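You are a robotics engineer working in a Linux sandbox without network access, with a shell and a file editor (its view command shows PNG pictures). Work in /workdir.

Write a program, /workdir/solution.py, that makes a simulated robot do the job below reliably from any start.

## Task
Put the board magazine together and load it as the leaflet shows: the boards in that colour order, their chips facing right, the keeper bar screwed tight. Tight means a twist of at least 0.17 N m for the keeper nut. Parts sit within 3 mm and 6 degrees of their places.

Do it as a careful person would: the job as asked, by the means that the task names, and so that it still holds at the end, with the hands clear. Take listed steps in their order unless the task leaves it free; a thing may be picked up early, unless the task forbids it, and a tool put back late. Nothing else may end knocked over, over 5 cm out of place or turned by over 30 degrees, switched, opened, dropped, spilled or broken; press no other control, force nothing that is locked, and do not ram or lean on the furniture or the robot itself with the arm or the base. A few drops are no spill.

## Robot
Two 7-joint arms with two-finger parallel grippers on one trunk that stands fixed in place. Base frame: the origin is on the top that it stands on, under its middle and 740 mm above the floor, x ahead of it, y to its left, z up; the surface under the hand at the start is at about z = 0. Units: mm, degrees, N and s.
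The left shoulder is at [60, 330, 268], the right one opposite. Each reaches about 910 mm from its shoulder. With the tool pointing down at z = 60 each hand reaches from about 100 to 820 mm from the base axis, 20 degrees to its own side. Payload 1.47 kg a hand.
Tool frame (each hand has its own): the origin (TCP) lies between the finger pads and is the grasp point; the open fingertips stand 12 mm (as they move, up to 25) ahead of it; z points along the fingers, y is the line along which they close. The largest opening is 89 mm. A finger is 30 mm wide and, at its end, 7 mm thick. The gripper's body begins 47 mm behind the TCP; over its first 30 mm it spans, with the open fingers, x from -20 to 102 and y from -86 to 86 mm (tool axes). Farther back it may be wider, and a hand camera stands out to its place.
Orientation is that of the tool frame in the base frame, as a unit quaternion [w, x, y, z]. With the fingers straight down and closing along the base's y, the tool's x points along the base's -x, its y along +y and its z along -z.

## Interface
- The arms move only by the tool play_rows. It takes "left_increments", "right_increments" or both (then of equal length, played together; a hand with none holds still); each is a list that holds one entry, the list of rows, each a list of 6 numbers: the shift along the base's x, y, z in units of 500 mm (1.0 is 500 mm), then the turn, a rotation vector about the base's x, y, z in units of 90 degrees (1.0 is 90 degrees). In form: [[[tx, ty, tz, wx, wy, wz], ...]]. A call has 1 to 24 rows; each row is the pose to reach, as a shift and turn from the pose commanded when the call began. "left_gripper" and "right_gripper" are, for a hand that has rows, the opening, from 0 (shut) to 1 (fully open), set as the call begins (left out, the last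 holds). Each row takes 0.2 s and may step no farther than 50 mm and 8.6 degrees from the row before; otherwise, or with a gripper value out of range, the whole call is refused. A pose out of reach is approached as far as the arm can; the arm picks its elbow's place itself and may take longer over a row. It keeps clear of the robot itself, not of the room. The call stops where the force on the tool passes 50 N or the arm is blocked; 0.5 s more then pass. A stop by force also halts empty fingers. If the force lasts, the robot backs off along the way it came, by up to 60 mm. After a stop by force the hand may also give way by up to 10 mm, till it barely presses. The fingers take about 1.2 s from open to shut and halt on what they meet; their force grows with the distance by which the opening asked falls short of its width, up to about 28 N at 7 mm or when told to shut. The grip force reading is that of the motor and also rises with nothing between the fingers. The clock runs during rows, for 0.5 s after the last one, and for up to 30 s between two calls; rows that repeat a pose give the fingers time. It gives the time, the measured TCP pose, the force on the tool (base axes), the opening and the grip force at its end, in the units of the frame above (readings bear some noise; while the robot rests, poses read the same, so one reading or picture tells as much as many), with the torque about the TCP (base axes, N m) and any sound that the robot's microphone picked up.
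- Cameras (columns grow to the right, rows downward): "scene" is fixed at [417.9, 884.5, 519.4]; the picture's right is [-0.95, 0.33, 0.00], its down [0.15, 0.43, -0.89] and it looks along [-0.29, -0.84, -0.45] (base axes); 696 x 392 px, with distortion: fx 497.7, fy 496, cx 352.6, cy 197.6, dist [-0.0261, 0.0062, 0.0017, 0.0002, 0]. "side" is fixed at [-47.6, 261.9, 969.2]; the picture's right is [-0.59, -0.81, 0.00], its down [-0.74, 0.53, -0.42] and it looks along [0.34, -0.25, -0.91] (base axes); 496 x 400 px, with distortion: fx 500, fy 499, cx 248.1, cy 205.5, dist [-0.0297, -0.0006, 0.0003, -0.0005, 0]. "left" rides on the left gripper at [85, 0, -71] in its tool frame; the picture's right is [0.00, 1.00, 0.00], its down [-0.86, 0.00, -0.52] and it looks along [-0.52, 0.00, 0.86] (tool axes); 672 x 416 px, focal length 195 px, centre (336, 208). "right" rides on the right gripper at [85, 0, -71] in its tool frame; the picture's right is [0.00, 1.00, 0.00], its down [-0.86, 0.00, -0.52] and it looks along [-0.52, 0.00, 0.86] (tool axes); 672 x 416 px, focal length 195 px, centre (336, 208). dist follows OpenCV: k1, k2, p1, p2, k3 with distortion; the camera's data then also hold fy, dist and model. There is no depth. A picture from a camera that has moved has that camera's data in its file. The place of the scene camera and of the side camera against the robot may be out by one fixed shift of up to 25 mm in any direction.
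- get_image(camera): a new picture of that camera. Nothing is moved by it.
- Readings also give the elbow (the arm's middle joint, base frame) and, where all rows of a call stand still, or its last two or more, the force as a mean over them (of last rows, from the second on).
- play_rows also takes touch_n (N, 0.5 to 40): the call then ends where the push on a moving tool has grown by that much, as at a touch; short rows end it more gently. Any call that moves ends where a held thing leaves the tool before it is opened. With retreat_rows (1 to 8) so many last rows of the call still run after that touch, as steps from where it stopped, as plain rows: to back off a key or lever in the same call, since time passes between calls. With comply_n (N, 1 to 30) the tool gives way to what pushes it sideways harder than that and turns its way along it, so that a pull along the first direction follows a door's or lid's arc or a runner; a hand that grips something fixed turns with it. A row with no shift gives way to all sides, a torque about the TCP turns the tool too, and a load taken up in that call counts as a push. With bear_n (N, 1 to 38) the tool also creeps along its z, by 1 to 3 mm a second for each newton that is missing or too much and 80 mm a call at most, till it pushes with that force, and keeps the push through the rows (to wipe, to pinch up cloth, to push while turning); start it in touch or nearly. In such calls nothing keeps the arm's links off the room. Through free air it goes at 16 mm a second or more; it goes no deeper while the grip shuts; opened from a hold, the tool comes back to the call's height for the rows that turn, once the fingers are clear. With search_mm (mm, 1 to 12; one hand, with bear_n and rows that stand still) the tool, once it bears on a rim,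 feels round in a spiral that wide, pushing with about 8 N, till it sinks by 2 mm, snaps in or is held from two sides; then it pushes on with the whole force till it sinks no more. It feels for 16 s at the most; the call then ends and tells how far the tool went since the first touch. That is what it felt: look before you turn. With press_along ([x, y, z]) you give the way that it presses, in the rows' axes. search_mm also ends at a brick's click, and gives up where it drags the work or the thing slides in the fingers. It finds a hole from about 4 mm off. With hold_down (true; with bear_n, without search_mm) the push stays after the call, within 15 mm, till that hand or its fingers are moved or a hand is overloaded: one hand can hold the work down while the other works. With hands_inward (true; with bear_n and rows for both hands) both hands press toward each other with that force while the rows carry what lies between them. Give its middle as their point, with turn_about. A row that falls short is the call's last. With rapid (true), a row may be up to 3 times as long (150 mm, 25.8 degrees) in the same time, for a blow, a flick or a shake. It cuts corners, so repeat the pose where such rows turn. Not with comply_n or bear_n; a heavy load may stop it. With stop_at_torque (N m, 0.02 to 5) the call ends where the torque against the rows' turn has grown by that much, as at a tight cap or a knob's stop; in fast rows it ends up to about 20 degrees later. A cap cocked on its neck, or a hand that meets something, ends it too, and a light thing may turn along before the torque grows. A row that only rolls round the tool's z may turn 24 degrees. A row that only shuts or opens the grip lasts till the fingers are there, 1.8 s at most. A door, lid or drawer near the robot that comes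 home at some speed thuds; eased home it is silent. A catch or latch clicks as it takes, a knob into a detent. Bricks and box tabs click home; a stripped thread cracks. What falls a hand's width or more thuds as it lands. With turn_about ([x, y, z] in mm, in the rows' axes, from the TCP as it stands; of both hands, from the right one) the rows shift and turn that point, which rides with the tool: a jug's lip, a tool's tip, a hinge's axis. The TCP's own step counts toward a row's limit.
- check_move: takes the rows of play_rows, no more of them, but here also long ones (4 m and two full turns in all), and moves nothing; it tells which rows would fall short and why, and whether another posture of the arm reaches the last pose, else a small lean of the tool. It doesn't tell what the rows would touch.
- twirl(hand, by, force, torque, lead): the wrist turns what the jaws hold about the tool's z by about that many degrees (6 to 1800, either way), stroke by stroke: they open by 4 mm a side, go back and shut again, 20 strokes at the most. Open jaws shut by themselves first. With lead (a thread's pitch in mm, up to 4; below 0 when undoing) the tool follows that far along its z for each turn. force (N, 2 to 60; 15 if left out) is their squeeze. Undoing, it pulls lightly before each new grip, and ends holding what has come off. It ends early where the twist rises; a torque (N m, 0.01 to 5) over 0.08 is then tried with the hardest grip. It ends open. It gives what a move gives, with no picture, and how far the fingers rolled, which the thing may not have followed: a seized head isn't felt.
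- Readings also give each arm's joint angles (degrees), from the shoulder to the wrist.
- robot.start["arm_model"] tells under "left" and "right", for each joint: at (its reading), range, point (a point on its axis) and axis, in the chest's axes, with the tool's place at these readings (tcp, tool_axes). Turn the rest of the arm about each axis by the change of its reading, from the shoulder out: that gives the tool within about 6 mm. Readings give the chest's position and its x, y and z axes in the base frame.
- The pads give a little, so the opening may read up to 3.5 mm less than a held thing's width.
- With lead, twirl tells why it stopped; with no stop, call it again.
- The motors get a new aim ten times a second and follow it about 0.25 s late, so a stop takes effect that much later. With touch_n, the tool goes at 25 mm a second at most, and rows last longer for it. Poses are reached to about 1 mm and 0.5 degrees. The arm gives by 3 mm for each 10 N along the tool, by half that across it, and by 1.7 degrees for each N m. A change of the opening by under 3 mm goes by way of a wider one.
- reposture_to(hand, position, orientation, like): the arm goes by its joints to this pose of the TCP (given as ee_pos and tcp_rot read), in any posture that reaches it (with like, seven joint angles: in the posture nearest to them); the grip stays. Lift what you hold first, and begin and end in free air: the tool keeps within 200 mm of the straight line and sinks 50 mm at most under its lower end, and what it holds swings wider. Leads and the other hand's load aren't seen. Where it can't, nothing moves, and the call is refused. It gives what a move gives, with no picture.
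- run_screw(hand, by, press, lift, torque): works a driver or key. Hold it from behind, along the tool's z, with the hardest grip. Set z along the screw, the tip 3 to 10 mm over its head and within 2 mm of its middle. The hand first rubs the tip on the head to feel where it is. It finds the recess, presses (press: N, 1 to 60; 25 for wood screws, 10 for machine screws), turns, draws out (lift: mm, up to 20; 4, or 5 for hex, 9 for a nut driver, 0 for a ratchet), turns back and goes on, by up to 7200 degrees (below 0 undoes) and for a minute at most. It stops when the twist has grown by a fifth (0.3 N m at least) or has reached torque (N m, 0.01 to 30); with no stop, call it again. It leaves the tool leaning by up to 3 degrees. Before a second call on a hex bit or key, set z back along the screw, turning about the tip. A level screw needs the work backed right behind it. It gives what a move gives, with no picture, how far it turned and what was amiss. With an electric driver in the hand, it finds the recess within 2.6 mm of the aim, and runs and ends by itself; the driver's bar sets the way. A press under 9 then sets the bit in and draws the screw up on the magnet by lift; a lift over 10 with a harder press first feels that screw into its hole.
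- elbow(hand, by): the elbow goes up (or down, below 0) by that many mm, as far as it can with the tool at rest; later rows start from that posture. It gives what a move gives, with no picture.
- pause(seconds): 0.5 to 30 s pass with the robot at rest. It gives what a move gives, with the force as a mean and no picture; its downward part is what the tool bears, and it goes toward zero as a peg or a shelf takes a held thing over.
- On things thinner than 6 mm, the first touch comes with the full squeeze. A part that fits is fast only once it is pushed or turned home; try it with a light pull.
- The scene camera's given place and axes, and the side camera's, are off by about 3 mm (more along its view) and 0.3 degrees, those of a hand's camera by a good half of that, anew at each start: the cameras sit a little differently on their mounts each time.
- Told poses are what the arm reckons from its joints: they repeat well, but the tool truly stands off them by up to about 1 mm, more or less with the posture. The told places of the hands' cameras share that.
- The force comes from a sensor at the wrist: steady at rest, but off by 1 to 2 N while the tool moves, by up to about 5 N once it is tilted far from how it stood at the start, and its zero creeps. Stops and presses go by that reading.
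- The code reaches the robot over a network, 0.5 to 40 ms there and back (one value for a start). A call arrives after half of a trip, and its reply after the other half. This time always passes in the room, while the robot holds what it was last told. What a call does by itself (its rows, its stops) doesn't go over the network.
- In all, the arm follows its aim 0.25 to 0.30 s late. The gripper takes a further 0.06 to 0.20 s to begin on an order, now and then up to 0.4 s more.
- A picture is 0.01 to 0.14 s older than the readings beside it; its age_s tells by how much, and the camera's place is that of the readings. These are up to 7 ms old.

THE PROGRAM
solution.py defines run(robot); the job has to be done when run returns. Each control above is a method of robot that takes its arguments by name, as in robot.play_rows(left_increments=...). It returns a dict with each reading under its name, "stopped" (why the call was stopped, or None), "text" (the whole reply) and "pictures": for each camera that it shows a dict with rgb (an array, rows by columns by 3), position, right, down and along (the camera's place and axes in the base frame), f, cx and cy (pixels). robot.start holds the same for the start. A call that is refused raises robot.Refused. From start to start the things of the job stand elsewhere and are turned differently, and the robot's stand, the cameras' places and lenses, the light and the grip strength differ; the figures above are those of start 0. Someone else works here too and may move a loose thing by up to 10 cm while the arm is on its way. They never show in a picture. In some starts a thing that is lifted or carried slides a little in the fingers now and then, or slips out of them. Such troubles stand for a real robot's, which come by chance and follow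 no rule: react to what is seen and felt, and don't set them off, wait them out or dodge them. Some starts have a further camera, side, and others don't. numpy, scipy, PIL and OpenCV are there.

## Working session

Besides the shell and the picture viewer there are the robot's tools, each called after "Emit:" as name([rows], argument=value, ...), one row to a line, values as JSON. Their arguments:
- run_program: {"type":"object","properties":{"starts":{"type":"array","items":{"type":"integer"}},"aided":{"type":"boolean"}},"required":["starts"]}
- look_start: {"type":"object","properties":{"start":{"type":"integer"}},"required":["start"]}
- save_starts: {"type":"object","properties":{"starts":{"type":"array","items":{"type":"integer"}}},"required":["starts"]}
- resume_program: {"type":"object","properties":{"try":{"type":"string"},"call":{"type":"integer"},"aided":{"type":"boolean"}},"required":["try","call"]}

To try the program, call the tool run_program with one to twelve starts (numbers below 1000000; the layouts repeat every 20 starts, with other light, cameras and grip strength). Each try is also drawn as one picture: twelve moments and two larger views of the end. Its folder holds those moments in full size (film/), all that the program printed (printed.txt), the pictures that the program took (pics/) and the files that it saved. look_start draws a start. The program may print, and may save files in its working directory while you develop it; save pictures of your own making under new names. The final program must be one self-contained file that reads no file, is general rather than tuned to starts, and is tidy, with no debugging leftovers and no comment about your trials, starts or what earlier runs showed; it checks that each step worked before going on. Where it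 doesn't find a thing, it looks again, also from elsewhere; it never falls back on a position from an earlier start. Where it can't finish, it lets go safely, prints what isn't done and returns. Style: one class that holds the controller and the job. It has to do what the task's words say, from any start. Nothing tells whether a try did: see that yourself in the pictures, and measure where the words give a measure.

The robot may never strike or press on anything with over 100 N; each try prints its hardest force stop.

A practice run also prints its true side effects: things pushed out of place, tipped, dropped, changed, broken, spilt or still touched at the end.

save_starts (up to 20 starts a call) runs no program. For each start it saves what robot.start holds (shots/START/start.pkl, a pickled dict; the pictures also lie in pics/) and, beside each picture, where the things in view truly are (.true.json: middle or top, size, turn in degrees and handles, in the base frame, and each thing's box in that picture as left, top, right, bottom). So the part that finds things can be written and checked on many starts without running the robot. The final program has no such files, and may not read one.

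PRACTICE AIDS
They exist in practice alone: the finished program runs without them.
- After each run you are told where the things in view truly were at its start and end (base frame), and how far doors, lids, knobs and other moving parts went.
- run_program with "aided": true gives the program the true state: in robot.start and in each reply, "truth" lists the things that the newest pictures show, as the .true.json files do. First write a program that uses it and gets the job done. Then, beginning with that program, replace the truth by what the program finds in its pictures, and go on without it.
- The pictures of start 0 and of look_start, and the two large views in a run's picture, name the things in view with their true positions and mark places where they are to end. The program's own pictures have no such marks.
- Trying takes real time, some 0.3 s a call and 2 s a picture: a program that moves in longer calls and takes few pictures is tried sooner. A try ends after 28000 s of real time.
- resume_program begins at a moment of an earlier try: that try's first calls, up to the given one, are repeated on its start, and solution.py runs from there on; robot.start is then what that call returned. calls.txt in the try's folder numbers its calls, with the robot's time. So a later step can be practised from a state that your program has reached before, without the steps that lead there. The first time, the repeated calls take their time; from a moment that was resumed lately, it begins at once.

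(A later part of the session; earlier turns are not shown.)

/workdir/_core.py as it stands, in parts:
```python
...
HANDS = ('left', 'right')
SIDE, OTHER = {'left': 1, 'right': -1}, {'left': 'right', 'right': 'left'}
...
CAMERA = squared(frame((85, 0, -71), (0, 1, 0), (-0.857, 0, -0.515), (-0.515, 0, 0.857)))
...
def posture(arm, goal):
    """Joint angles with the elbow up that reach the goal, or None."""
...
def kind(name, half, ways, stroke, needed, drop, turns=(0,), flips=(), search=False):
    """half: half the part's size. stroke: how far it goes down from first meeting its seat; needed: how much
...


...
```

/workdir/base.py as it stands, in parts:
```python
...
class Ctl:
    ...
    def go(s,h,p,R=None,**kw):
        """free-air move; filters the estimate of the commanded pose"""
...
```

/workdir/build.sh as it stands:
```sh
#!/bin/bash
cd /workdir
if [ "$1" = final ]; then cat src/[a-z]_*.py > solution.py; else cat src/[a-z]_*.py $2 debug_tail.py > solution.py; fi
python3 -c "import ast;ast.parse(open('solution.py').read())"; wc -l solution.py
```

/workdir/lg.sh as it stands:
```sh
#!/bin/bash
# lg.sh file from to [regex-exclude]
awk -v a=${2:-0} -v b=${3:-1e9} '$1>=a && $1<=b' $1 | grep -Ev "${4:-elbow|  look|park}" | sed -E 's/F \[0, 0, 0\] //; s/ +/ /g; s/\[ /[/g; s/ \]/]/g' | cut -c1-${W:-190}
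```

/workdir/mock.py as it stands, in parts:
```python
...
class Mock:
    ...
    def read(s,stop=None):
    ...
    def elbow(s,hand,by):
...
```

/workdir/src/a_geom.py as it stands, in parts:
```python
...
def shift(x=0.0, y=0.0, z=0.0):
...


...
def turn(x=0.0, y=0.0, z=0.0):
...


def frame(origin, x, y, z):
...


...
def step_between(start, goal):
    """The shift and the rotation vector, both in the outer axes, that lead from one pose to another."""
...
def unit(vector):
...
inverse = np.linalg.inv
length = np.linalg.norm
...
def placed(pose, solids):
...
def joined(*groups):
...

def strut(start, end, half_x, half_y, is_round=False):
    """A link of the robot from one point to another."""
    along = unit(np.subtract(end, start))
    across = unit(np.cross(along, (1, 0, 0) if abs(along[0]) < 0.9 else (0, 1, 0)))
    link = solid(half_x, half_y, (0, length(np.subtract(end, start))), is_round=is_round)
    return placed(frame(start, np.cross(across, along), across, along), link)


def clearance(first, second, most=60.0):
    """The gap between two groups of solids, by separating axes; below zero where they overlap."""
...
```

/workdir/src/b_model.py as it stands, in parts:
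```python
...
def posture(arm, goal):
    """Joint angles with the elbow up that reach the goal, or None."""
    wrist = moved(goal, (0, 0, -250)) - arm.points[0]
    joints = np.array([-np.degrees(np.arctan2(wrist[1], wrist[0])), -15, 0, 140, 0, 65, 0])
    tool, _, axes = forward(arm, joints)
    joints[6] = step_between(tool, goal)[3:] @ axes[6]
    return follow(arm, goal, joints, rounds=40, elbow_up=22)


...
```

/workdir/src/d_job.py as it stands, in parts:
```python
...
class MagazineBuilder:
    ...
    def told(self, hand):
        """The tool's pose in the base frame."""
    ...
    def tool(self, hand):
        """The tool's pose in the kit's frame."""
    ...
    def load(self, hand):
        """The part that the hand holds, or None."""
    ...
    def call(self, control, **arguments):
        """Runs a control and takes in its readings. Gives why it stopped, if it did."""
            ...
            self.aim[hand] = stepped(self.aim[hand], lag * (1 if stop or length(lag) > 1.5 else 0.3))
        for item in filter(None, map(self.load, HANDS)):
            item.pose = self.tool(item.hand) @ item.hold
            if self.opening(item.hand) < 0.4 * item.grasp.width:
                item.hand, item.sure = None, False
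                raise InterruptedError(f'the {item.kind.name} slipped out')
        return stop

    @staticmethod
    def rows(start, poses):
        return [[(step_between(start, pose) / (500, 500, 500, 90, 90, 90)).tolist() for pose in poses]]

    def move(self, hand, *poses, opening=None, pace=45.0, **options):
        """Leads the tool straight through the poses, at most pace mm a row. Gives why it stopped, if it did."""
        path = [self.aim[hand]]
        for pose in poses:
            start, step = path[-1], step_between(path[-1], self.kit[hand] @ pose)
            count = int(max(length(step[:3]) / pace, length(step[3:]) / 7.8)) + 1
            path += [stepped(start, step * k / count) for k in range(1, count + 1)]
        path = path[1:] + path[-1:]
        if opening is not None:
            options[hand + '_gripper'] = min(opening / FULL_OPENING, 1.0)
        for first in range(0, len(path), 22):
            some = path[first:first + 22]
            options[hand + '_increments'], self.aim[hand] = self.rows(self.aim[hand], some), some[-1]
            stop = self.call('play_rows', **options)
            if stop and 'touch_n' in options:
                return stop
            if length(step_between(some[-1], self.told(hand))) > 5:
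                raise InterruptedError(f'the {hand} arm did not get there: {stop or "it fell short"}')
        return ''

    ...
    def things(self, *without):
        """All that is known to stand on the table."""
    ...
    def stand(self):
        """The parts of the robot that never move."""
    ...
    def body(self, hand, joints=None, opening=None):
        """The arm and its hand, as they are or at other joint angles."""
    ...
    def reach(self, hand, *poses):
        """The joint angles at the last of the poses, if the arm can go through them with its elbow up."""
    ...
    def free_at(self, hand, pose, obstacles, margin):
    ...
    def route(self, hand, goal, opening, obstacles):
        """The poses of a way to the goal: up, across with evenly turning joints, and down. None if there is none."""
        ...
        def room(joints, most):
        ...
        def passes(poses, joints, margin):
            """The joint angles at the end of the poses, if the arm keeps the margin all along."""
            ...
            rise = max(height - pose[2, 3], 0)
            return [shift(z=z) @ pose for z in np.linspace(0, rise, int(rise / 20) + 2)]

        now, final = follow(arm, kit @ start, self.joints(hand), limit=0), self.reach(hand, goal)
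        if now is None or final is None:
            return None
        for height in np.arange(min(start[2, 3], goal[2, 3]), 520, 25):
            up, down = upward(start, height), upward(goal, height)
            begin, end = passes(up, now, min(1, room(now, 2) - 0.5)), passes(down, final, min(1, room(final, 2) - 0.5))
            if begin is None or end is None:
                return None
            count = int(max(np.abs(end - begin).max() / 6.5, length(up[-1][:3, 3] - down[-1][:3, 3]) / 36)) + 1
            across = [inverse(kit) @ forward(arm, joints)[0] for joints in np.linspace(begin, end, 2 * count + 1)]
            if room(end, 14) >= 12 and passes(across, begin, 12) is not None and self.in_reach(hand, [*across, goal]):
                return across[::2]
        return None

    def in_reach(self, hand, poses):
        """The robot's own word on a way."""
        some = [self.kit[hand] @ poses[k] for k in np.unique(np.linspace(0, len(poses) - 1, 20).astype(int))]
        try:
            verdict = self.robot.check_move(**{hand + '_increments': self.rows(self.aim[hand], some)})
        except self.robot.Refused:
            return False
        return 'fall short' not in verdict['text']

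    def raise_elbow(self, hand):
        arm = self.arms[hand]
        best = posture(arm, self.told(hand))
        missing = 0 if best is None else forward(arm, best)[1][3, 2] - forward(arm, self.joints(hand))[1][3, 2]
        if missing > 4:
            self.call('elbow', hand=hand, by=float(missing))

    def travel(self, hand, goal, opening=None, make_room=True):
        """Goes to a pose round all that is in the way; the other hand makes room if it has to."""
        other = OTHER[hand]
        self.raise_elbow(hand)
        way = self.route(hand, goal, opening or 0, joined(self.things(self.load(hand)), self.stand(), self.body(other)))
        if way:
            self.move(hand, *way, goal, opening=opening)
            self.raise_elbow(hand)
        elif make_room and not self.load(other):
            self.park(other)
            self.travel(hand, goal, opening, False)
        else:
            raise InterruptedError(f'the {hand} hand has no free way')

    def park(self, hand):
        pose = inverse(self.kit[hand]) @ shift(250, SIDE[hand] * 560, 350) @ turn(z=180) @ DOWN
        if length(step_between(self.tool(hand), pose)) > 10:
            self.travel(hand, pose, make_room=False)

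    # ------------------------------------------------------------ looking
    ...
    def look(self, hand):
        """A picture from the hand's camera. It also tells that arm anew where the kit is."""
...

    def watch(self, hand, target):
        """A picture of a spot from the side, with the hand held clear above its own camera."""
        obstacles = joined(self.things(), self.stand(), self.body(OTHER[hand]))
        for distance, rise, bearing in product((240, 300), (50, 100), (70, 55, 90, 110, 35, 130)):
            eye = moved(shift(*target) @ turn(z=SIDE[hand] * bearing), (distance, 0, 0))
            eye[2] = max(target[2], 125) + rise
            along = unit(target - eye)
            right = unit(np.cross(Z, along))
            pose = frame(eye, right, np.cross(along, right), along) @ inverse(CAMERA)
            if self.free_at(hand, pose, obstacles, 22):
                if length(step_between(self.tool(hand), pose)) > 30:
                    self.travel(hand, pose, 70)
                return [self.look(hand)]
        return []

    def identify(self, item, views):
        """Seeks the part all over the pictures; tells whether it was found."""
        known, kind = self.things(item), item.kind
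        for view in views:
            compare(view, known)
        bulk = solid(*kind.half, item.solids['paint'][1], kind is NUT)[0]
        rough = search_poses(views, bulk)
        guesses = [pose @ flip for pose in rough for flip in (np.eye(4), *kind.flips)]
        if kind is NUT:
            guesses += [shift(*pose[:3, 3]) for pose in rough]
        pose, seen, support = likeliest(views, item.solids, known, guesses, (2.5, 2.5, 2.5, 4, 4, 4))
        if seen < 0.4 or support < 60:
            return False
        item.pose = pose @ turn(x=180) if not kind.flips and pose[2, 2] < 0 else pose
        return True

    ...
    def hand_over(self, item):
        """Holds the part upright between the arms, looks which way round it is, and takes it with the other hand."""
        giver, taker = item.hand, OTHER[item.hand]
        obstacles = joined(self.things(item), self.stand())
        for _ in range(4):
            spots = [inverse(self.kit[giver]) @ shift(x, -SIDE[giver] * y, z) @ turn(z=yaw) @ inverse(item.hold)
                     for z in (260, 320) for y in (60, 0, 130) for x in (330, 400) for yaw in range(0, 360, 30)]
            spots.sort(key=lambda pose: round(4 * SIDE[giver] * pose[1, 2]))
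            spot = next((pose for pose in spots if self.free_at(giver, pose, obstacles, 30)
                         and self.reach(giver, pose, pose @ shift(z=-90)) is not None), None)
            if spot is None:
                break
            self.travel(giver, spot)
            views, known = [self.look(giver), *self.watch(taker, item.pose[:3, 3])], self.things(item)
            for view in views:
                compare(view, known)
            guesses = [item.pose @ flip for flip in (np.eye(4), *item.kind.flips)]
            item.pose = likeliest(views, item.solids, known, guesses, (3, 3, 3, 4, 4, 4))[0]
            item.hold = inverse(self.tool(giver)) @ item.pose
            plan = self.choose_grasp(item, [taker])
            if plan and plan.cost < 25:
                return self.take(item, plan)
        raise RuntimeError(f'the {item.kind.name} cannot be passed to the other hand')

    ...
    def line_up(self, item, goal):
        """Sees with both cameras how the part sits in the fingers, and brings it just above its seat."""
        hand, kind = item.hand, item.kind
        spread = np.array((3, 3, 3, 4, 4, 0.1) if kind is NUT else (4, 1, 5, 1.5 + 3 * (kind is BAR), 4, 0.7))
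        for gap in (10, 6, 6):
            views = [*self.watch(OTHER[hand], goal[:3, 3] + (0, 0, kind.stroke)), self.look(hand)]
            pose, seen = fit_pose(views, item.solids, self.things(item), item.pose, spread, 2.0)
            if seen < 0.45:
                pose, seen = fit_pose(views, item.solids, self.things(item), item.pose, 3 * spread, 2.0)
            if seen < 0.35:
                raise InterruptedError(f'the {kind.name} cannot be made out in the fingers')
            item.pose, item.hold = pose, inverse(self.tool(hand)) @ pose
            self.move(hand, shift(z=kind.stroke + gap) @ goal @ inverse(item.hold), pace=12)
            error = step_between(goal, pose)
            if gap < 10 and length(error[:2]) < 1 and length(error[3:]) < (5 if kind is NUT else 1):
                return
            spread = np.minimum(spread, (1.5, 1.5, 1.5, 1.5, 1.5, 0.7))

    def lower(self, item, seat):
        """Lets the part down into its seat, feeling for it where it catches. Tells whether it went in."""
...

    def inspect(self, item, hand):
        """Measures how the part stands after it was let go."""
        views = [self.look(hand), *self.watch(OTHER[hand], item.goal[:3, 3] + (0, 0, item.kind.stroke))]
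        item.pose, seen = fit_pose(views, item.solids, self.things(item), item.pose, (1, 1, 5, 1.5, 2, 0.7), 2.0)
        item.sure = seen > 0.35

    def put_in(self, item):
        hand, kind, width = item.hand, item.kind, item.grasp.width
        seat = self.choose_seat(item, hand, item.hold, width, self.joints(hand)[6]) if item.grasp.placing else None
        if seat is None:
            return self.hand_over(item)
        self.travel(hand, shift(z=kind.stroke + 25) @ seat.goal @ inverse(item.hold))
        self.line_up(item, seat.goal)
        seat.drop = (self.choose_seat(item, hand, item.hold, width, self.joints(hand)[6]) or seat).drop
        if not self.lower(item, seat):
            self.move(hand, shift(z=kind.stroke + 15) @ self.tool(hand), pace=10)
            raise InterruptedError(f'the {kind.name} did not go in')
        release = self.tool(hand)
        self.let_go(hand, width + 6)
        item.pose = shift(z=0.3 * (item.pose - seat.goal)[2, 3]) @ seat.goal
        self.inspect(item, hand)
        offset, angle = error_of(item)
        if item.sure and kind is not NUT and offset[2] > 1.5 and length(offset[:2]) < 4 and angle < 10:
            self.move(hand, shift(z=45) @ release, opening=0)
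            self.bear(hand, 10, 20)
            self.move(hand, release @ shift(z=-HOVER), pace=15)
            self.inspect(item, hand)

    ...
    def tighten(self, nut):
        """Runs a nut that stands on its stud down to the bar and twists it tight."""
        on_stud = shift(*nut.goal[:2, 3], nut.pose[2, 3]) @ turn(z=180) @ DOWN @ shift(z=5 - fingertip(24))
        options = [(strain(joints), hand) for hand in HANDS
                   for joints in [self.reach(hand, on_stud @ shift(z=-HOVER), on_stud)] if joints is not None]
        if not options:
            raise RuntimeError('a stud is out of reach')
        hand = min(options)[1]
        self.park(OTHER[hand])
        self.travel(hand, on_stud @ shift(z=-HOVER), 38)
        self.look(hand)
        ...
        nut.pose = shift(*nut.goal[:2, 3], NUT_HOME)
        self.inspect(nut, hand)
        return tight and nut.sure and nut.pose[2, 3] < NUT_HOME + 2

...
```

```bash
cd /workdir && python3 - <<'E'
p='src/b_model.py'; s=open(p).read()
s=s.replace("joints = np.array([-np.degrees(np.arctan2(wrist[1], wrist[0])), -15, 0, 140, 0, 65, 0])","joints = np.array([arm.axes[0, 2] * np.degrees(np.arctan2(wrist[1], wrist[0])), -15, 0, 140, 0, 65, 0])")
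open(p,'w').write(s)
E
time python3 mock.py 0 | uniq -c;  grep -E "take|!!|norou" m/log0.txt | sed -E 's/ +/ /g' | cut -c1-200 | tail -n +3 | head -40
```

```text
      1 the leaflet shows green, green, blue, red, green, blue, blue, red
      1   MOCK 64 hand right wall10 -1.7 [134.1  -0.2  92.6]
      1   MOCK 80 hand right wall11 -1.5 [-32.9  -1.   86.8]
      1   MOCK 192 hand right other -6.9 [  0.   11.7 204.2]
     15 the left hand has no free way; trying again
      1 stopped, as the board could not be put in. Not done: the boards, the keeper bar, the keeper nuts
      1 0 sim 256 real 34 pictures 36
 82.2 24 noroute right from [-33. -0.5 146.4] [ 67. 6. 6. 124. -1. 50. -18.] to [161. -0. 140.8] [ 53. 22. 0. 103. -0. 55. -37.] gap -34.0 piece 20 vs robot [119.5 111.7 259.5]
 115.6 31 take plate2 right cost 4.9 op 22 w 4 tip [-15. 0. 6.] z [ 0. 0. -10.] x [ 0. 10. 0.]
 115.6 31 noroute right from [ 36.4 1.2 147.1] [ 63. 11. 2. 118. -1. 52. -24.] to [-36. 210. 120.6] [ 78. 48. -0. 65. -0. 67. -12.] gap 4.6 piece 17 vs robot [-26.2 182.5 482.6]
 148.4 38 take plate3 right cost 2.2 op 22 w 4 tip [-15. 0. 6.] z [ 0. 0. -10.] x [ -0. -10. 0.]
 179.2 43 take board9 right cost 1.1 op 25 w 7 tip [ 0. 0. 25.] z [ 0. 0.7 -10. ] x [10. 0. 0.]
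 193.0 45 noroute left from [ 43.6 26.7 181.8] [ 8. -31. 1. 160. 46. 69. 55.] to [ 44.5 133.7 194.2] [-18. -27. 0. 154. 35. 87. 39.] gap 20 piece 0 vs beige [56. 0. 4.]
 195.7 45 noroute left from [ 43.6 26.7 181.8] [ 8. -31. 1. 160. 46. 69. 55.] to [ 44.5 133.7 194.2] [-18. -27. 0. 154. 35. 87. 39.] gap 20 piece 0 vs beige [56. 0. 4.]
 198.4 46 noroute left from [ 43.6 26.7 181.8] [ 8. -31. 1. 160. 46. 69. 55.] to [ 44.5 133.7 194.2] [-18. -27. 0. 154. 35. 87. 39.] gap 20 piece 0 vs beige [56. 0. 4.]
 201.1 46 noroute left from [ 43.6 26.7 181.8] [ 8. -31. 1. 160. 46. 69. 55.] to [ 44.5 133.7 194.2] [-18. -27. 0. 154. 35. 87. 39.] gap 20 piece 0 vs beige [56. 0. 4.]
 203.8 46 noroute left from [ 43.6 26.7 181.8] [ 8. -31. 1. 160. 46. 69. 55.] to [ 44.5 133.7 194.2] [-18. -27. 0. 154. 35. 87. 39.] gap 20 piece 0 vs beige [56. 0. 4.]
 206.5 46 noroute left from [ 43.6 26.7 181.8] [ 8. -31. 1. 160. 46. 69. 55.] to [ 44.5 133.7 194.2] [-18. -27. 0. 154. 35. 87. 39.] gap 20 piece 0 vs beige [56. 0. 4.]
 209.2 46 noroute left from [ 43.6 26.7 181.8] [ 8. -31. 1. 160. 46. 69. 55.] to [ 44.5 133.7 194.2] [-18. -27. 0. 154. 35. 87. 39.] gap 20 piece 0 vs beige [56. 0. 4.]
 211.9 47 noroute left from [ 43.6 26.7 181.8] [ 8. -31. 1. 160. 46. 69. 55.] to [ 44.5 133.7 194.2] [-18. -27. 0. 154. 35. 87. 39.] gap 20 piece 0 vs beige [56. 0. 4.]
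 214.6 47 noroute left from [ 43.6 26.7 181.8] [ 8. -31. 1. 160. 46. 69. 55.] to [ 44.5 133.7 194.2] [-18. -27. 0. 154. 35. 87. 39.] gap 20 piece 0 vs beige [56. 0. 4.]
 217.3 47 noroute left from [ 43.6 26.7 181.8] [ 8. -31. 1. 160. 46. 69. 55.] to [ 44.5 133.7 194.2] [-18. -27. 0. 154. 35. 87. 39.] gap 20 piece 0 vs beige [56. 0. 4.]
 220.0 47 noroute left from [ 43.6 26.7 181.8] [ 8. -31. 1. 160. 46. 69. 55.] to [ 44.5 133.7 194.2] [-18. -27. 0. 154. 35. 87. 39.] gap 20 piece 0 vs beige [56. 0. 4.]
 222.7 48 noroute left from [ 43.6 26.7 181.8] [ 8. -31. 1. 160. 46. 69. 55.] to [ 44.5 133.7 194.2] [-18. -27. 0. 154. 35. 87. 39.] gap 20 piece 0 vs beige [56. 0. 4.]
 225.4 48 noroute left from [ 43.6 26.7 181.8] [ 8. -31. 1. 160. 46. 69. 55.] to [ 44.5 133.7 194.2] [-18. -27. 0. 154. 35. 87. 39.] gap 20 piece 0 vs beige [56. 0. 4.]
 228.3 48 noroute left from [ 43.6 26.7 181.8] [ 8. -31. 1. 160. 46. 69. 55.] to [ 44.5 133.7 194.2] [-18. -27. 0. 154. 35. 87. 39.] gap 20 piece 0 vs beige [56. 0. 4.]
 231.2 48 noroute left from [ 43.6 26.7 181.8] [ 8. -31. 1. 160. 46. 69. 55.] to [ 44.5 133.7 194.2] [-18. -27. 0. 154. 35. 87. 39.] gap 20 piece 0 vs beige [56. 0. 4.]
 231.2 48 !! install the board could not be put in
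real	0m34.431s
user	0m48.672s
sys	0m0.378s
```

```bash
cd /workdir && python3 - <<'E'
p='src/d_job.py'; s=open(p).read()
def rep(a,b):
    global s
    assert s.count(a)==1,(s.count(a),a); s=s.replace(a,b)
rep("""            begin, end = passes(up, now, min(1, room(now, 2) - 0.5)), passes(down, final, min(1, room(final, 2) - 0.5))
""","""            begin, end = passes(up, now, min(1, room(now, 2) - 0.5)), passes(down, final, 1)
""")
rep(s[s.index("    def travel("):s.index("    def park(")],'''    def travel(self, hand, goal, opening=None, make_room=True):
        """Goes to a pose round all that is in the way. The other hand makes room if it is idle and
        stands in the way there or a little lower."""
        other, joints = OTHER[hand], self.reach(hand, goal)
        make_room = make_room and not self.load(other)
        if make_room and joints is not None and clearance(swept(self.body(hand, joints)), self.body(other), 15) < 15:
            self.park(other)
        self.raise_elbow(hand)
        way = self.route(hand, goal, opening or 0, joined(self.things(self.load(hand)), self.stand(), self.body(other)))
        if way:
            self.move(hand, *way, goal, opening=opening)
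            self.raise_elbow(hand)
        elif make_room:
            self.park(other)
            self.travel(hand, goal, opening, False)
        else:
            raise InterruptedError(f'the {hand} hand has no free way')

''')
rep(s[s.index("    def watch("):s.index("    def identify(")],'''    def station(self, hand, target):
        """Puts the idle hand where its camera sees a pose from the side, as nearly face on as it can,
        with the hand clear above its own camera and out of the working hand's way."""
        obstacles = joined(self.things(), self.stand(), swept(self.body(OTHER[hand])))
        bearings = sorted((turn(z=SIDE[hand] * angle)[:3, 0] for angle in (80, 65, 50, 35, 100, 115, 130, 145)),
                          key=lambda bearing: -abs(bearing @ target[:3, 1]) - 0.3 * bearing[0])
        for bearing, distance, rise in product(bearings, (240, 290), (50, 100)):
            eye = target[:3, 3] + distance * bearing
            eye[2] = max(eye[2], 125) + rise
            along = unit(target[:3, 3] - eye)
            right = unit(np.cross(Z, along))
            pose = frame(eye, right, np.cross(along, right), along) @ inverse(CAMERA)
            if self.free_at(hand, pose, obstacles, 22):
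                if length(step_between(self.tool(hand), pose)) > 50 or clearance(self.body(hand), obstacles, 15) < 15:
                    self.travel(hand, pose, 70, False)
                return

    def look_with_both(self):
        return [self.look(hand) for hand in HANDS]

''')
rep("""            views, known = [self.look(giver), *self.watch(taker, item.pose[:3, 3])], self.things(item)
""","""            self.station(taker, item.pose)
            views, known = self.look_with_both(), self.things(item)
""")
rep("""            views = [*self.watch(OTHER[hand], goal[:3, 3] + (0, 0, kind.stroke)), self.look(hand)]
""","""            views = self.look_with_both()
""")
rep("""    def inspect(self, item, hand):
        \"\"\"Measures how the part stands after it was let go.\"\"\"
        views = [self.look(hand), *self.watch(OTHER[hand], item.goal[:3, 3] + (0, 0, item.kind.stroke))]
""","""    def inspect(self, item):
        \"\"\"Measures how the part stands after it was let go.\"\"\"
        views = self.look_with_both()
""")
s=s.replace("self.inspect(item, hand)","self.inspect(item)")
rep("""        self.line_up(item, seat.goal)
""","""        self.station(OTHER[hand], shift(z=kind.stroke) @ seat.goal)
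        self.line_up(item, seat.goal)
""")
rep("""        self.inspect(nut, hand)
""","""        self.station(OTHER[hand], nut.pose)
        self.inspect(nut)
""")
open(p,'w').write(s)
p='src/a_geom.py'; s=open(p).read()
rep('''def strut(''','''def swept(solids):
    """The solids on a short way up and a longer one down."""
    return joined(*(placed(shift(z=z), solids) for z in (30, 0, -40, -80)))


def strut(''')
open(p,'w').write(s)
E
time python3 mock.py 0 | uniq -c;  grep -E "take|!!|norou" m/log0.txt | sed -E 's/ +/ /g' | cut -c1-200 | tail -n +3 | head -40
```

```text
      1 the leaflet shows green, green, blue, red, green, blue, blue, red
      1   MOCK 64 hand right wall10 -1.7 [134.1  -0.2  92.6]
      1   MOCK 80 hand right wall11 -1.5 [-32.9  -1.   86.8]
      1 the magazine is built, loaded and screwed tight
      1 0 sim 948 real 80 pictures 124
 110.0 30 take plate2 right cost 4.9 op 22 w 4 tip [-15. 0. 6.] z [ 0. 0. -10.] x [ 0. 10. 0.]
 142.8 36 take plate3 right cost 2.2 op 22 w 4 tip [-15. 0. 6.] z [ 0. 0. -10.] x [ -0. -10. 0.]
 173.6 42 take board9 right cost 1.1 op 25 w 7 tip [ 0. 0. 25.] z [ 0. 0.7 -10. ] x [10. 0. 0.]
 210.2 48 take board11 right cost 3.1 op 25 w 7 tip [ 0. 0. 25.] z [ 0. 0.7 -10. ] x [10. 0. 0.]
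 236.9 55 take board10 right cost 3.4 op 25 w 7 tip [ 0. 0. 25.] z [ 0. 0.7 -10. ] x [10. 0. 0.]
 272.9 61 take board8 right cost 3.2 op 25 w 7 tip [ 0. 0. 25.] z [ 0. 0.7 -10. ] x [10. 0. 0.]
 297.1 68 take board7 left cost 3.8 op 25 w 7 tip [ 0. 0. 25.] z [ 0. 0.7 -10. ] x [10. 0. 0.]
 341.5 75 take board6 left cost 4.1 op 25 w 7 tip [ 0. 0. 25.] z [ 0. 0.7 -10. ] x [10. 0. 0.]
 370.1 81 take board5 left cost 3.6 op 25 w 7 tip [ 0. 0. 25.] z [ 0. 0.7 -10. ] x [10. 0. 0.]
 410.9 88 take board4 left cost 3.8 op 25 w 7 tip [ 0. 0. 25.] z [ 0. 0.7 -10. ] x [10. 0. 0.]
 438.7 94 take bar12 left cost 7.4 op 33.25 w 23.25 tip [ 0. 0.6 -2.4] z [-2.6 0. -9.7] x [ 0. 10. 0.]
 491.4 107 take nut14 left cost 8.0 op 42 w 24 tip [0. 0. 1.] z [ 1.4 -4.9 -8.6] x [-2.3 8.3 -5.1]
 719.8 120 take nut13 right cost 4.4 op 42 w 24 tip [ 0. 0. -2.] z [-2.2 1.4 -9.7] x [ 8.4 -4.8 -2.6]
real	1m20.744s
user	2m7.129s
sys	0m0.947s
```

```bash
cd /workdir && cat > mockall.sh <<'E'
#!/bin/bash
# mockall.sh "args1" "args2" ...
cd /workdir; export OMP_NUM_THREADS=1 OPENBLAS_NUM_THREADS=1
printf '%s\n' "$@" | xargs -P2 -I{} sh -c 'python3 mock.py {} 2>&1 | grep -v -E "leaflet shows|hand (left|right) wall1[01] -[12]" | uniq -c | sed -E "s/ +/ /g" | cut -c1-200 > "m/out_$(echo {} | tr " :" "__").txt"'
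E
chmod +x mockall.sh; sed -i "s/^open('_core.py','w').*$//" mock.py; ./build.sh; (./mockall.sh $(seq 1 19) > /dev/null 2>&1 &)
```

```text
1501 solution.py
```

Emit:
run_program(starts=[20,25,30,35])

```text
start 20: the program ran to its end; ended at 17 s after 32 calls; force stops 0; side effects: none; picture: runs/013_start20/film.png
truly, at the start (base frame, mm): grooved wall middle [394.0, 120.0, 44.0], turned -90.0 degrees; grooved wall middle [366.0, 120.0, 44.0], turned 90.0 degrees; green finished board middle [360.0, 396.0, 52.0], turned 0.0 degrees; green finished board middle [280.0, -84.0, 52.0], turned 0.0 degrees; blue finished board middle [360.0, -164.0, 52.0], turned 0.0 degrees; red finished board middle [280.0, 316.0, 52.0], turned 0.0 degrees; green finished board middle [280.0, -164.0, 52.0], turned 0.0 degrees; blue finished board middle [280.0, 396.0, 52.0], turned 0.0 degrees; blue finished board middle [360.0, 316.0, 52.0], turned 0.0 degrees; red finished board middle [360.0, -84.0, 52.0], turned 0.0 degrees; end plate middle [198.0, 345.0, 30.0], turned -90.0 degrees; end plate middle [198.0, -105.0, 30.0], turned -90.0 degrees; keeper bar middle [322.0, 120.0, 20.0], turned -90.0 degrees; keeper nut middle [55.0, 450.0, 7.0], turned 145.0 degrees; keeper nut middle [100.0, -4.0, 7.0], turned 68.0 degrees; board magazine leaflet middle [528.0, 108.0, 133.0], turned -90.0 degrees
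truly, at the end (base frame, mm): grooved wall middle [394.0, 120.0, 44.0], turned -90.0 degrees; grooved wall middle [366.0, 120.0, 44.0], turned 90.0 degrees; green finished board middle [360.0, 396.0, 52.0], turned 0.0 degrees; green finished board middle [280.0, -84.0, 52.0], turned 0.0 degrees; blue finished board middle [360.0, -164.0, 52.0], turned 0.0 degrees; red finished board middle [280.0, 316.0, 52.0], turned 0.0 degrees; green finished board middle [280.0, -164.0, 52.0], turned 0.0 degrees; blue finished board middle [280.0, 396.0, 52.0], turned 0.0 degrees; blue finished board middle [360.0, 316.0, 52.0], turned 0.0 degrees; red finished board middle [360.0, -84.0, 52.0], turned 0.0 degrees; end plate middle [198.0, 345.0, 30.0], turned -90.0 degrees; end plate middle [198.0, -105.0, 30.0], turned -90.0 degrees; keeper bar middle [322.0, 120.0, 20.0], turned -90.0 degrees; keeper nut middle [55.0, 450.0, 7.0], turned 145.0 degrees; keeper nut middle [100.0, -4.0, 7.0], turned 68.0 degrees; board magazine leaflet middle [528.0, 108.0, 133.0], turned -90.0 degrees
stopped, as the right hand has no free way. Not done: taking stock, the walls, the end plates, the boards, the keeper bar, the keeper nuts
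the right hand has no free way

start 25: the program ran to its end; ended at 15 s after 29 calls; force stops 0; side effects: none; picture: runs/013_start25/film.png
truly, at the start (base frame, mm): grooved wall middle [444.0, 70.0, 44.0], turned -90.0 degrees; grooved wall middle [416.0, 70.0, 44.0], turned 90.0 degrees; green finished board middle [410.0, 346.0, 52.0], turned 0.0 degrees; green finished board middle [330.0, -134.0, 52.0], turned 0.0 degrees; blue finished board middle [410.0, -214.0, 52.0], turned 0.0 degrees; red finished board middle [330.0, 266.0, 52.0], turned 0.0 degrees; green finished board middle [330.0, -214.0, 52.0], turned 0.0 degrees; blue finished board middle [330.0, 346.0, 52.0], turned 0.0 degrees; blue finished board middle [410.0, 266.0, 52.0], turned 0.0 degrees; red finished board middle [410.0, -134.0, 52.0], turned 0.0 degrees; end plate middle [248.0, 295.0, 30.0], turned -90.0 degrees; end plate middle [248.0, -155.0, 30.0], turned -90.0 degrees; keeper bar middle [372.0, 70.0, 20.0], turned -90.0 degrees; keeper nut middle [135.0, 59.0, 7.0], turned -1.0 degrees; keeper nut middle [38.0, -127.0, 7.0], turned -157.0 degrees; board magazine leaflet middle [596.0, 99.0, 133.0], turned -87.0 degrees
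truly, at the end (base frame, mm): grooved wall middle [444.0, 70.0, 44.0], turned -90.0 degrees; grooved wall middle [416.0, 70.0, 44.0], turned 90.0 degrees; green finished board middle [410.0, 346.0, 52.0], turned 0.0 degrees; green finished board middle [330.0, -134.0, 52.0], turned 0.0 degrees; blue finished board middle [410.0, -214.0, 52.0], turned 0.0 degrees; red finished board middle [330.0, 266.0, 52.0], turned 0.0 degrees; green finished board middle [330.0, -214.0, 52.0], turned 0.0 degrees; blue finished board middle [330.0, 346.0, 52.0], turned 0.0 degrees; blue finished board middle [410.0, 266.0, 52.0], turned 0.0 degrees; red finished board middle [410.0, -134.0, 52.0], turned 0.0 degrees; end plate middle [248.0, 295.0, 30.0], turned -90.0 degrees; end plate middle [248.0, -155.0, 30.0], turned -90.0 degrees; keeper bar middle [372.0, 70.0, 20.0], turned -90.0 degrees; keeper nut middle [135.0, 59.0, 7.0], turned -1.0 degrees; keeper nut middle [38.0, -127.0, 7.0], turned -157.0 degrees; beige kit board middle [340.0, 70.0, 10.0], turned -90.0 degrees
stopped, as the right hand has no free way. Not done: taking stock, the walls, the end plates, the boards, the keeper bar, the keeper nuts
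the right hand has no free way

start 30: the program ran to its end; ended at 8 s after 33 calls; force stops 0; side effects: none; picture: runs/013_start30/film.png
truly, at the start (base frame, mm): grooved wall middle [394.0, 120.0, 44.0], turned -90.0 degrees; grooved wall middle [366.0, 120.0, 44.0], turned 90.0 degrees; green finished board middle [360.0, 396.0, 52.0], turned 0.0 degrees; green finished board middle [280.0, -84.0, 52.0], turned 0.0 degrees; blue finished board middle [360.0, -164.0, 52.0], turned 0.0 degrees; red finished board middle [280.0, 316.0, 52.0], turned 0.0 degrees; green finished board middle [280.0, -164.0, 52.0], turned 0.0 degrees; blue finished board middle [280.0, 396.0, 52.0], turned 0.0 degrees; blue finished board middle [360.0, 316.0, 52.0], turned 0.0 degrees; red finished board middle [360.0, -84.0, 52.0], turned 0.0 degrees; end plate middle [198.0, 345.0, 30.0], turned -90.0 degrees; end plate middle [198.0, -105.0, 30.0], turned -90.0 degrees; keeper bar middle [322.0, 120.0, 20.0], turned -90.0 degrees; keeper nut middle [382.0, 442.0, 15.0], turned 123.0 degrees; keeper nut middle [403.0, -27.0, 15.0], turned 59.0 degrees; board magazine leaflet middle [558.0, 191.0, 133.0], turned -92.0 degrees
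truly, at the end (base frame, mm): grooved wall middle [394.0, 120.0, 44.0], turned -90.0 degrees; grooved wall middle [366.0, 120.0, 44.0], turned 90.0 degrees; green finished board middle [360.0, 396.0, 52.0], turned 0.0 degrees; green finished board middle [280.0, -84.0, 52.0], turned 0.0 degrees; blue finished board middle [360.0, -164.0, 52.0], turned 0.0 degrees; red finished board middle [280.0, 316.0, 52.0], turned 0.0 degrees; green finished board middle [280.0, -164.0, 52.0], turned 0.0 degrees; blue finished board middle [280.0, 396.0, 52.0], turned 0.0 degrees; blue finished board middle [360.0, 316.0, 52.0], turned 0.0 degrees; red finished board middle [360.0, -84.0, 52.0], turned 0.0 degrees; end plate middle [198.0, 345.0, 30.0], turned -90.0 degrees; end plate middle [198.0, -105.0, 30.0], turned -90.0 degrees; keeper bar middle [322.0, 120.0, 20.0], turned -90.0 degrees; keeper nut middle [382.0, 442.0, 15.0], turned 123.0 degrees; keeper nut middle [403.0, -27.0, 15.0], turned 59.0 degrees; magazine base middle [234.0, 120.0, 72.0], turned -90.0 degrees
stopped, as the right hand has no free way. Not done: taking stock, the walls, the end plates, the boards, the keeper bar, the keeper nuts
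the left hand has no free way
the right hand has no free way

start 35: the program ran to its end; ended at 16 s after 31 calls; force stops 0; side effects: none; picture: runs/013_start35/film.png
truly, at the start (base frame, mm): grooved wall middle [394.0, 120.0, 44.0], turned -90.0 degrees; grooved wall middle [366.0, 120.0, 44.0], turned 90.0 degrees; green finished board middle [360.0, 396.0, 52.0], turned 0.0 degrees; green finished board middle [280.0, -84.0, 52.0], turned 0.0 degrees; blue finished board middle [360.0, -164.0, 52.0], turned 0.0 degrees; red finished board middle [280.0, 316.0, 52.0], turned 0.0 degrees; green finished board middle [280.0, -164.0, 52.0], turned 0.0 degrees; blue finished board middle [280.0, 396.0, 52.0], turned 0.0 degrees; blue finished board middle [360.0, 316.0, 52.0], turned 0.0 degrees; red finished board middle [360.0, -84.0, 52.0], turned 0.0 degrees; end plate middle [198.0, 345.0, 30.0], turned -90.0 degrees; end plate middle [198.0, -105.0, 30.0], turned -90.0 degrees; keeper bar middle [322.0, 120.0, 20.0], turned -90.0 degrees; keeper nut middle [408.0, 281.0, 15.0], turned 100.0 degrees; keeper nut middle [320.0, -248.0, 10.0], turned 132.0 degrees; board magazine leaflet middle [546.0, 130.0, 133.0], turned -86.0 degrees
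truly, at the end (base frame, mm): grooved wall middle [394.0, 120.0, 44.0], turned -90.0 degrees; grooved wall middle [366.0, 120.0, 44.0], turned 90.0 degrees; green finished board middle [360.0, 396.0, 52.0], turned 0.0 degrees; green finished board middle [280.0, -84.0, 52.0], turned 0.0 degrees; blue finished board middle [360.0, -164.0, 52.0], turned 0.0 degrees; red finished board middle [280.0, 316.0, 52.0], turned 0.0 degrees; green finished board middle [280.0, -164.0, 52.0], turned 0.0 degrees; blue finished board middle [280.0, 396.0, 52.0], turned 0.0 degrees; blue finished board middle [360.0, 316.0, 52.0], turned 0.0 degrees; red finished board middle [360.0, -84.0, 52.0], turned 0.0 degrees; end plate middle [198.0, 345.0, 30.0], turned -90.0 degrees; end plate middle [198.0, -105.0, 30.0], turned -90.0 degrees; keeper bar middle [322.0, 120.0, 20.0], turned -90.0 degrees; keeper nut middle [408.0, 281.0, 15.0], turned 100.0 degrees; keeper nut middle [320.0, -248.0, 10.0], turned 132.0 degrees; board magazine leaflet middle [546.0, 130.0, 133.0], turned -86.0 degrees
stopped, as the right hand has no free way. Not done: taking stock, the walls, the end plates, the boards, the keeper bar, the keeper nuts
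the right hand has no free way
```

```bash
cd /workdir && W=250 ./lg.sh runs/013_start20/log.txt 0 100 xxx; W=250 ./lg.sh runs/013_start30/log.txt 0 100 xxx; head -c 1500 runs/013_start30/calls.txt; tail -3 runs/013_start20/calls.txt | cut -c1-300
```

```text
 1.0 0 l elbow {'by': 6.864158131960039} [359.4 155.8 330.2] F [0.3, -0.1, -0.2] op 88.8 [54, -28, -18, 125, -8, 82, -141] 
 2.8 0 l play_ [300. 149.8 390.1] F [-0.1, -0.4, -0.4] op 88.8 [55, -34, -12, 120, -7, 93, -135] 
 2.8 1 fit register 1 0.16 moved [-3. -0.4 0. -0. -0. -0.] at [-3. -0.4 0. -0. -0. -0.]
 2.8 1 fit register 1 0.16 moved [-3. 0. 0. -0. -0. -0.1] at [-3. 0. 0. -0. -0. -0.1]
 2.8 1 look 0 l False [215. 150. 461.2] kit [0. 0. 0. 0. 0. 0.]
 2.8 2 noroute left from [64.9 27.7 390.7] [55. -34. -12. 120. -7. 93. -135.] to [94.9 207.9 390.6] [-0. -38. 0. 124. -0. 95. 90.] gap 20 piece 0 vs beige [56. 0. 4.]
 2.8 2 park right
 5.6 2 r elbow {'by': 4.061864192445682} [136.7 -243.9 321.5] F [0.0, -0.4, -0.3] op 88.8 [63, -22, -24, 122, -9, 79, -138] 
 5.6 3 noroute right from [136.7 -243.9 321.5] [63. -22. -24. 122. -9. 79. -138.] to [14.7 -682. 350.3] [-50. -35. -0. 128. -0. 87. -50.] gap 20 piece 0 vs beige [56. 0. 4.]
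 5.6 3 !! park the right hand has no free way
 5.6 3 park left
 15.7 3 l elbow {'by': 17.569194841289345} [14.4 437.8 351.1] F [-0.1, 0.3, -0.3] op 88.8 [-28, -37, -16, 128, -9, 88, -40] 
 15.7 3 park right
 16.6 3 r elbow {'by': 4.076565715541847} [136.7 -243.9 321.5] F [-0.3, -0.2, 0.0] op 88.8 [63, -22, -24, 122, -9, 79, -138] 
 16.6 3 noroute right from [136.7 -243.9 321.5] [63. -22. -24. 122. -9. 79. -138.] to [14.7 -682. 350.3] [-50. -35. -0. 128. -0. 87. -50.] gap 20 piece 0 vs beige [56. 0. 4.]
 16.6 3 !! park the right hand has no free way
 2.5 0 l play_ [299.8 150.5 389.6] F [0.1, 0.1, -0.2] op 88.9 [42, -33, -4, 120, -2, 93, -141] 
 2.5 1 fit register 1 0.18 moved [-3.9 2. -0.2 0. 0. 0.2] at [-3.9 2. -0.2 0. 0. 0.2]
 2.5 1 fit register 1 0.17 moved [19.7 -3.7 1. -0. 0. -0.] at [19.7 -3.7 1. -0. 0. -0.]
 2.5 1 look 0 l False [214.2 151.5 460.7] kit [0. 0. 0. 0. 0. 0.]
 2.5 2 noroute left from [64.7 32.2 388.3] [42. -33. -4. 120. -2. 93. -141.] to [95.2 211.6 389.1] [0. -38. 0. 123. -0. 95. 90.] gap 20 piece 0 vs beige [56. 0. 4.]
 2.5 2 park right
 5.8 2 r elbow {'by': 6.661475489211739} [119.8 -281.4 329.7] F [-0.1, 0.0, 0.1] op 88.9 [53, -29, -18, 125, -9, 82, -142] 
 5.8 3 noroute right from [119.8 -281.4 329.7] [53. -29. -18. 125. -9. 82. -142.] to [13.6 -678.1 347.2] [-50. -35. -0. 128. 0. 87. -50.] gap 20 piece 0 vs beige [56. 0. 4.]
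 5.8 3 !! park the right hand has no free way
 5.8 3 park left
 5.8 3 noroute left from [64.9 32.1 388.3] [42. -33. -4. 120. -2. 93. -141.] to [15.6 441.9 349.7] [-50. -35. -0. 128. -0. 87. -50.] gap 20 piece 0 vs beige [56. 0. 4.]
 5.8 3 !! park the left hand has no free way
 5.8 3 park right
 5.8 4 noroute right from [119.8 -281.4 329.7] [53. -29. -18. 125. -9. 82. -142.] to [13.6 -678.1 347.2] [-50. -35. -0. 128. 0. 87. -50.] gap 20 piece 0 vs beige [56. 0. 4.]
 5.8 4 !! park the right hand has no free way
1 0.1 s check_move
2 2.5 s play_rows
3 2.5 s get_image
4 4.2 s check_move
5 4.3 s check_move
6 4.4 s check_move
7 4.5 s check_move
8 4.6 s check_move
9 4.7 s check_move
10 5.8 s elbow
11 5.8 s check_move
12 5.9 s check_move
13 6.0 s check_move
14 6.0 s check_move
15 6.1 s check_move
16 6.2 s check_move
17 6.3 s check_move
18 6.4 s check_move
19 6.5 s check_move
20 6.6 s check_move
21 6.7 s check_move
22 6.7 s check_move
23 6.8 s check_move
24 6.9 s check_move
25 7.0 s check_move
26 7.1 s check_move
27 7.2 s check_move
28 7.3 s check_move
29 7.4 s check_move
30 7.5 s check_move
31 7.5 s check_move
32 7.6 s check_move
33 7.7 s check_move
30 16.9 s check_move
31 16.9 s check_move
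32 17.0 s check_move
```

```bash
cd /workdir && python3 - <<'E'
p='src/d_job.py'; s=open(p).read()
def rep(a,b):
    global s
    assert s.count(a)==1,(s.count(a),a); s=s.replace(a,b)
rep(" is not None and self.in_reach(hand, [*across, goal]):"," is not None:")
rep(s[s.index("    def in_reach("):s.index("    def travel(")],'''    def raise_elbow(self, hand):
        """Undoes the sideways drift that long ways give the elbow."""
        best = posture(self.arms[hand], self.told(hand))
        if best is not None and abs(best[2] - self.joints(hand)[2]) > 15:
            self.call('elbow', hand=hand, by=150)

''')
rep("""    @staticmethod
    def rows(start, poses):
        return [[(step_between(start, pose) / (500, 500, 500, 90, 90, 90)).tolist() for pose in poses]]

""","")
rep("""            options[hand + '_increments'], self.aim[hand] = self.rows(self.aim[hand], some), some[-1]
""","""            rows = [(step_between(self.aim[hand], pose) / (500, 500, 500, 90, 90, 90)).tolist() for pose in some]
            options[hand + '_increments'], self.aim[hand] = [rows], some[-1]
""")
open(p,'w').write(s)
E
cat m/out_*; ./build.sh
```

```text
 1 MOCK 59 hand right wall10 -3.1 [138.1 0.4 101.6]
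 15 the right hand has no free way; trying again
 1 stopped, as the keeper nut could not be put in. Not done: the keeper nuts
 1 1 sim 497 real 88 pictures 103
 1 MOCK 78 hand right wall11 -3.4 [-29.6 0.7 87.2]
 1 the magazine is built, loaded and screwed tight
 1 2 sim 969 real 86 pictures 126
 14 the right hand has no free way; trying again
 1 stopped, as the keeper nut could not be put in. Not done: the keeper nuts
 1 MOCK 555 hand left keeper nut13 -30.6 [112. 328.6 34.5]
 1 3 sim 566 real 86 pictures 102
 1 MOCK 59 hand right wall10 -3.0 [136.8 0.4 101.5]
 1 the keeper nut cannot be made out in the fingers; trying again
 1 stopped, as the keeper nut cannot be passed to the other hand. Not done: the keeper nuts
 1 MOCK 554 hand left fixed -1.4 [-67.2 383.4 32.6]
 1 4 sim 570 real 85 pictures 116
1488 solution.py
```

Emit:
run_program(starts=[20,25])

```text
start 20: the program ran to its end; ended at 218 s after 135 calls; force stops 0; side effects: none; picture: runs/014_start20/film.png
truly, at the start (base frame, mm): grooved wall middle [394.0, 120.0, 44.0], turned -90.0 degrees; grooved wall middle [366.0, 120.0, 44.0], turned 90.0 degrees; green finished board middle [360.0, 396.0, 52.0], turned 0.0 degrees; green finished board middle [280.0, -84.0, 52.0], turned 0.0 degrees; blue finished board middle [360.0, -164.0, 52.0], turned 0.0 degrees; red finished board middle [280.0, 316.0, 52.0], turned 0.0 degrees; green finished board middle [280.0, -164.0, 52.0], turned 0.0 degrees; blue finished board middle [280.0, 396.0, 52.0], turned 0.0 degrees; blue finished board middle [360.0, 316.0, 52.0], turned 0.0 degrees; red finished board middle [360.0, -84.0, 52.0], turned 0.0 degrees; end plate middle [198.0, 345.0, 30.0], turned -90.0 degrees; end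 plate middle [198.0, -105.0, 30.0], turned -90.0 degrees; keeper bar middle [322.0, 120.0, 20.0], turned -90.0 degrees; keeper nut middle [55.0, 450.0, 7.0], turned 145.0 degrees; keeper nut middle [100.0, -4.0, 7.0], turned 68.0 degrees; board magazine leaflet middle [528.0, 108.0, 133.0], turned -90.0 degrees
truly, at the end (base frame, mm): grooved wall middle [270.0, 120.0, 50.0], turned -90.0 degrees; grooved wall middle [197.0, 120.0, 50.0], turned 90.0 degrees; green finished board middle [360.0, 395.0, 52.0], turned 0.0 degrees; green finished board middle [280.0, -85.0, 52.0], turned 0.0 degrees; blue finished board middle [360.0, -165.0, 52.0], turned 0.0 degrees; red finished board middle [280.0, 315.0, 52.0], turned 0.0 degrees; green finished board middle [280.0, -165.0, 52.0], turned 0.0 degrees; blue finished board middle [280.0, 395.0, 52.0], turned 0.0 degrees; blue finished board middle [360.0, 315.0, 52.0], turned 0.0 degrees; red finished board middle [360.0, -85.0, 52.0], turned 0.0 degrees; end plate middle [198.0, 345.0, 30.0], turned -90.0 degrees; end plate middle [198.0, -105.0, 30.0], turned -90.0 degrees; keeper bar middle [322.0, 120.0, 20.0], turned -90.0 degrees; keeper nut middle [55.0, 450.0, 7.0], turned 145.0 degrees; keeper nut middle [100.0, -4.0, 7.0], turned 68.0 degrees; duster middle [132.0, -677.0, 1.0], its own corners [[18.0, -566.0, 1.0], [20.0, -784.0, 1.0], [240.0, -783.0, 1.0], [238.0, -565.0, 1.0]], 100% lying open
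the leaflet shows green, green, blue, red, green, blue, blue, red
the right arm did not get there: it fell short; trying again
the right arm did not get there: it fell short; trying again
the right hand has no free way; trying again
the right hand has no free way; trying again
the right hand has no free way; trying again
the right hand has no free way; trying again
the right hand has no free way; trying again
the right hand has no free way; trying again
the right hand has no free way; trying again
the right hand has no free way; trying again
the right hand has no free way; trying again
the right hand has no free way; trying again
the right hand has no free way; trying again
the right hand has no free way; trying again
the right hand has no free way; trying again
the right hand has no free way; trying again
stopped, as the end plate could not be put in. Not done: the end plates, the boards, the keeper bar, the keeper nuts

start 25: the program ran to its end; ended at 970 s after 585 calls; force stops 0; side effects: none; picture: runs/014_start25/film.png
truly, at the start (base frame, mm): grooved wall middle [444.0, 70.0, 44.0], turned -90.0 degrees; grooved wall middle [416.0, 70.0, 44.0], turned 90.0 degrees; green finished board middle [410.0, 346.0, 52.0], turned 0.0 degrees; green finished board middle [330.0, -134.0, 52.0], turned 0.0 degrees; blue finished board middle [410.0, -214.0, 52.0], turned 0.0 degrees; red finished board middle [330.0, 266.0, 52.0], turned 0.0 degrees; green finished board middle [330.0, -214.0, 52.0], turned 0.0 degrees; blue finished board middle [330.0, 346.0, 52.0], turned 0.0 degrees; blue finished board middle [410.0, 266.0, 52.0], turned 0.0 degrees; red finished board middle [410.0, -134.0, 52.0], turned 0.0 degrees; end plate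 middle [248.0, 295.0, 30.0], turned -90.0 degrees; end plate middle [248.0, -155.0, 30.0], turned -90.0 degrees; keeper bar middle [372.0, 70.0, 20.0], turned -90.0 degrees; keeper nut middle [135.0, 59.0, 7.0], turned -1.0 degrees; keeper nut middle [38.0, -127.0, 7.0], turned -157.0 degrees; board magazine leaflet middle [596.0, 99.0, 133.0], turned -87.0 degrees
truly, at the end (base frame, mm): grooved wall middle [321.0, 70.0, 50.0], turned -90.0 degrees; grooved wall middle [247.0, 70.0, 50.0], turned 90.0 degrees; green finished board middle [284.0, 57.0, 72.0], turned 0.0 degrees; green finished board middle [284.0, 145.0, 72.0], turned 0.0 degrees; blue finished board middle [284.0, 101.0, 72.0], turned 0.0 degrees; red finished board middle [284.0, -8.0, 72.0], turned 1.0 degrees; green finished board middle [284.0, 123.0, 72.0], turned 0.0 degrees; blue finished board middle [284.0, 35.0, 72.0], turned 0.0 degrees; blue finished board middle [284.0, 13.0, 72.0], turned 0.0 degrees; red finished board middle [284.0, 79.0, 72.0], turned 0.0 degrees; end plate middle [284.0, 165.0, 64.0], turned 180.0 degrees; end plate middle [284.0, -24.0, 64.0], turned 0.0 degrees; keeper bar middle [284.0, 69.0, 121.0], turned -90.0 degrees; keeper nut middle [271.0, 249.0, 21.0], turned 116.0 degrees; keeper nut middle [38.0, -127.0, 7.0], turned -157.0 degrees; duster middle [182.0, -727.0, 1.0], its own corners [[68.0, -616.0, 1.0], [71.0, -834.0, 1.0], [290.0, -833.0, 1.0], [288.0, -615.0, 1.0]], 100% lying open
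the leaflet shows green, green, blue, red, green, blue, blue, red
the end plate did not go in; trying again
the end plate did not go in; trying again
the end plate did not go in; trying again
the fingers did not get hold of the keeper bar; trying again
stopped, as the keeper nut lies where no hand can take it. Not done: the keeper nuts
```

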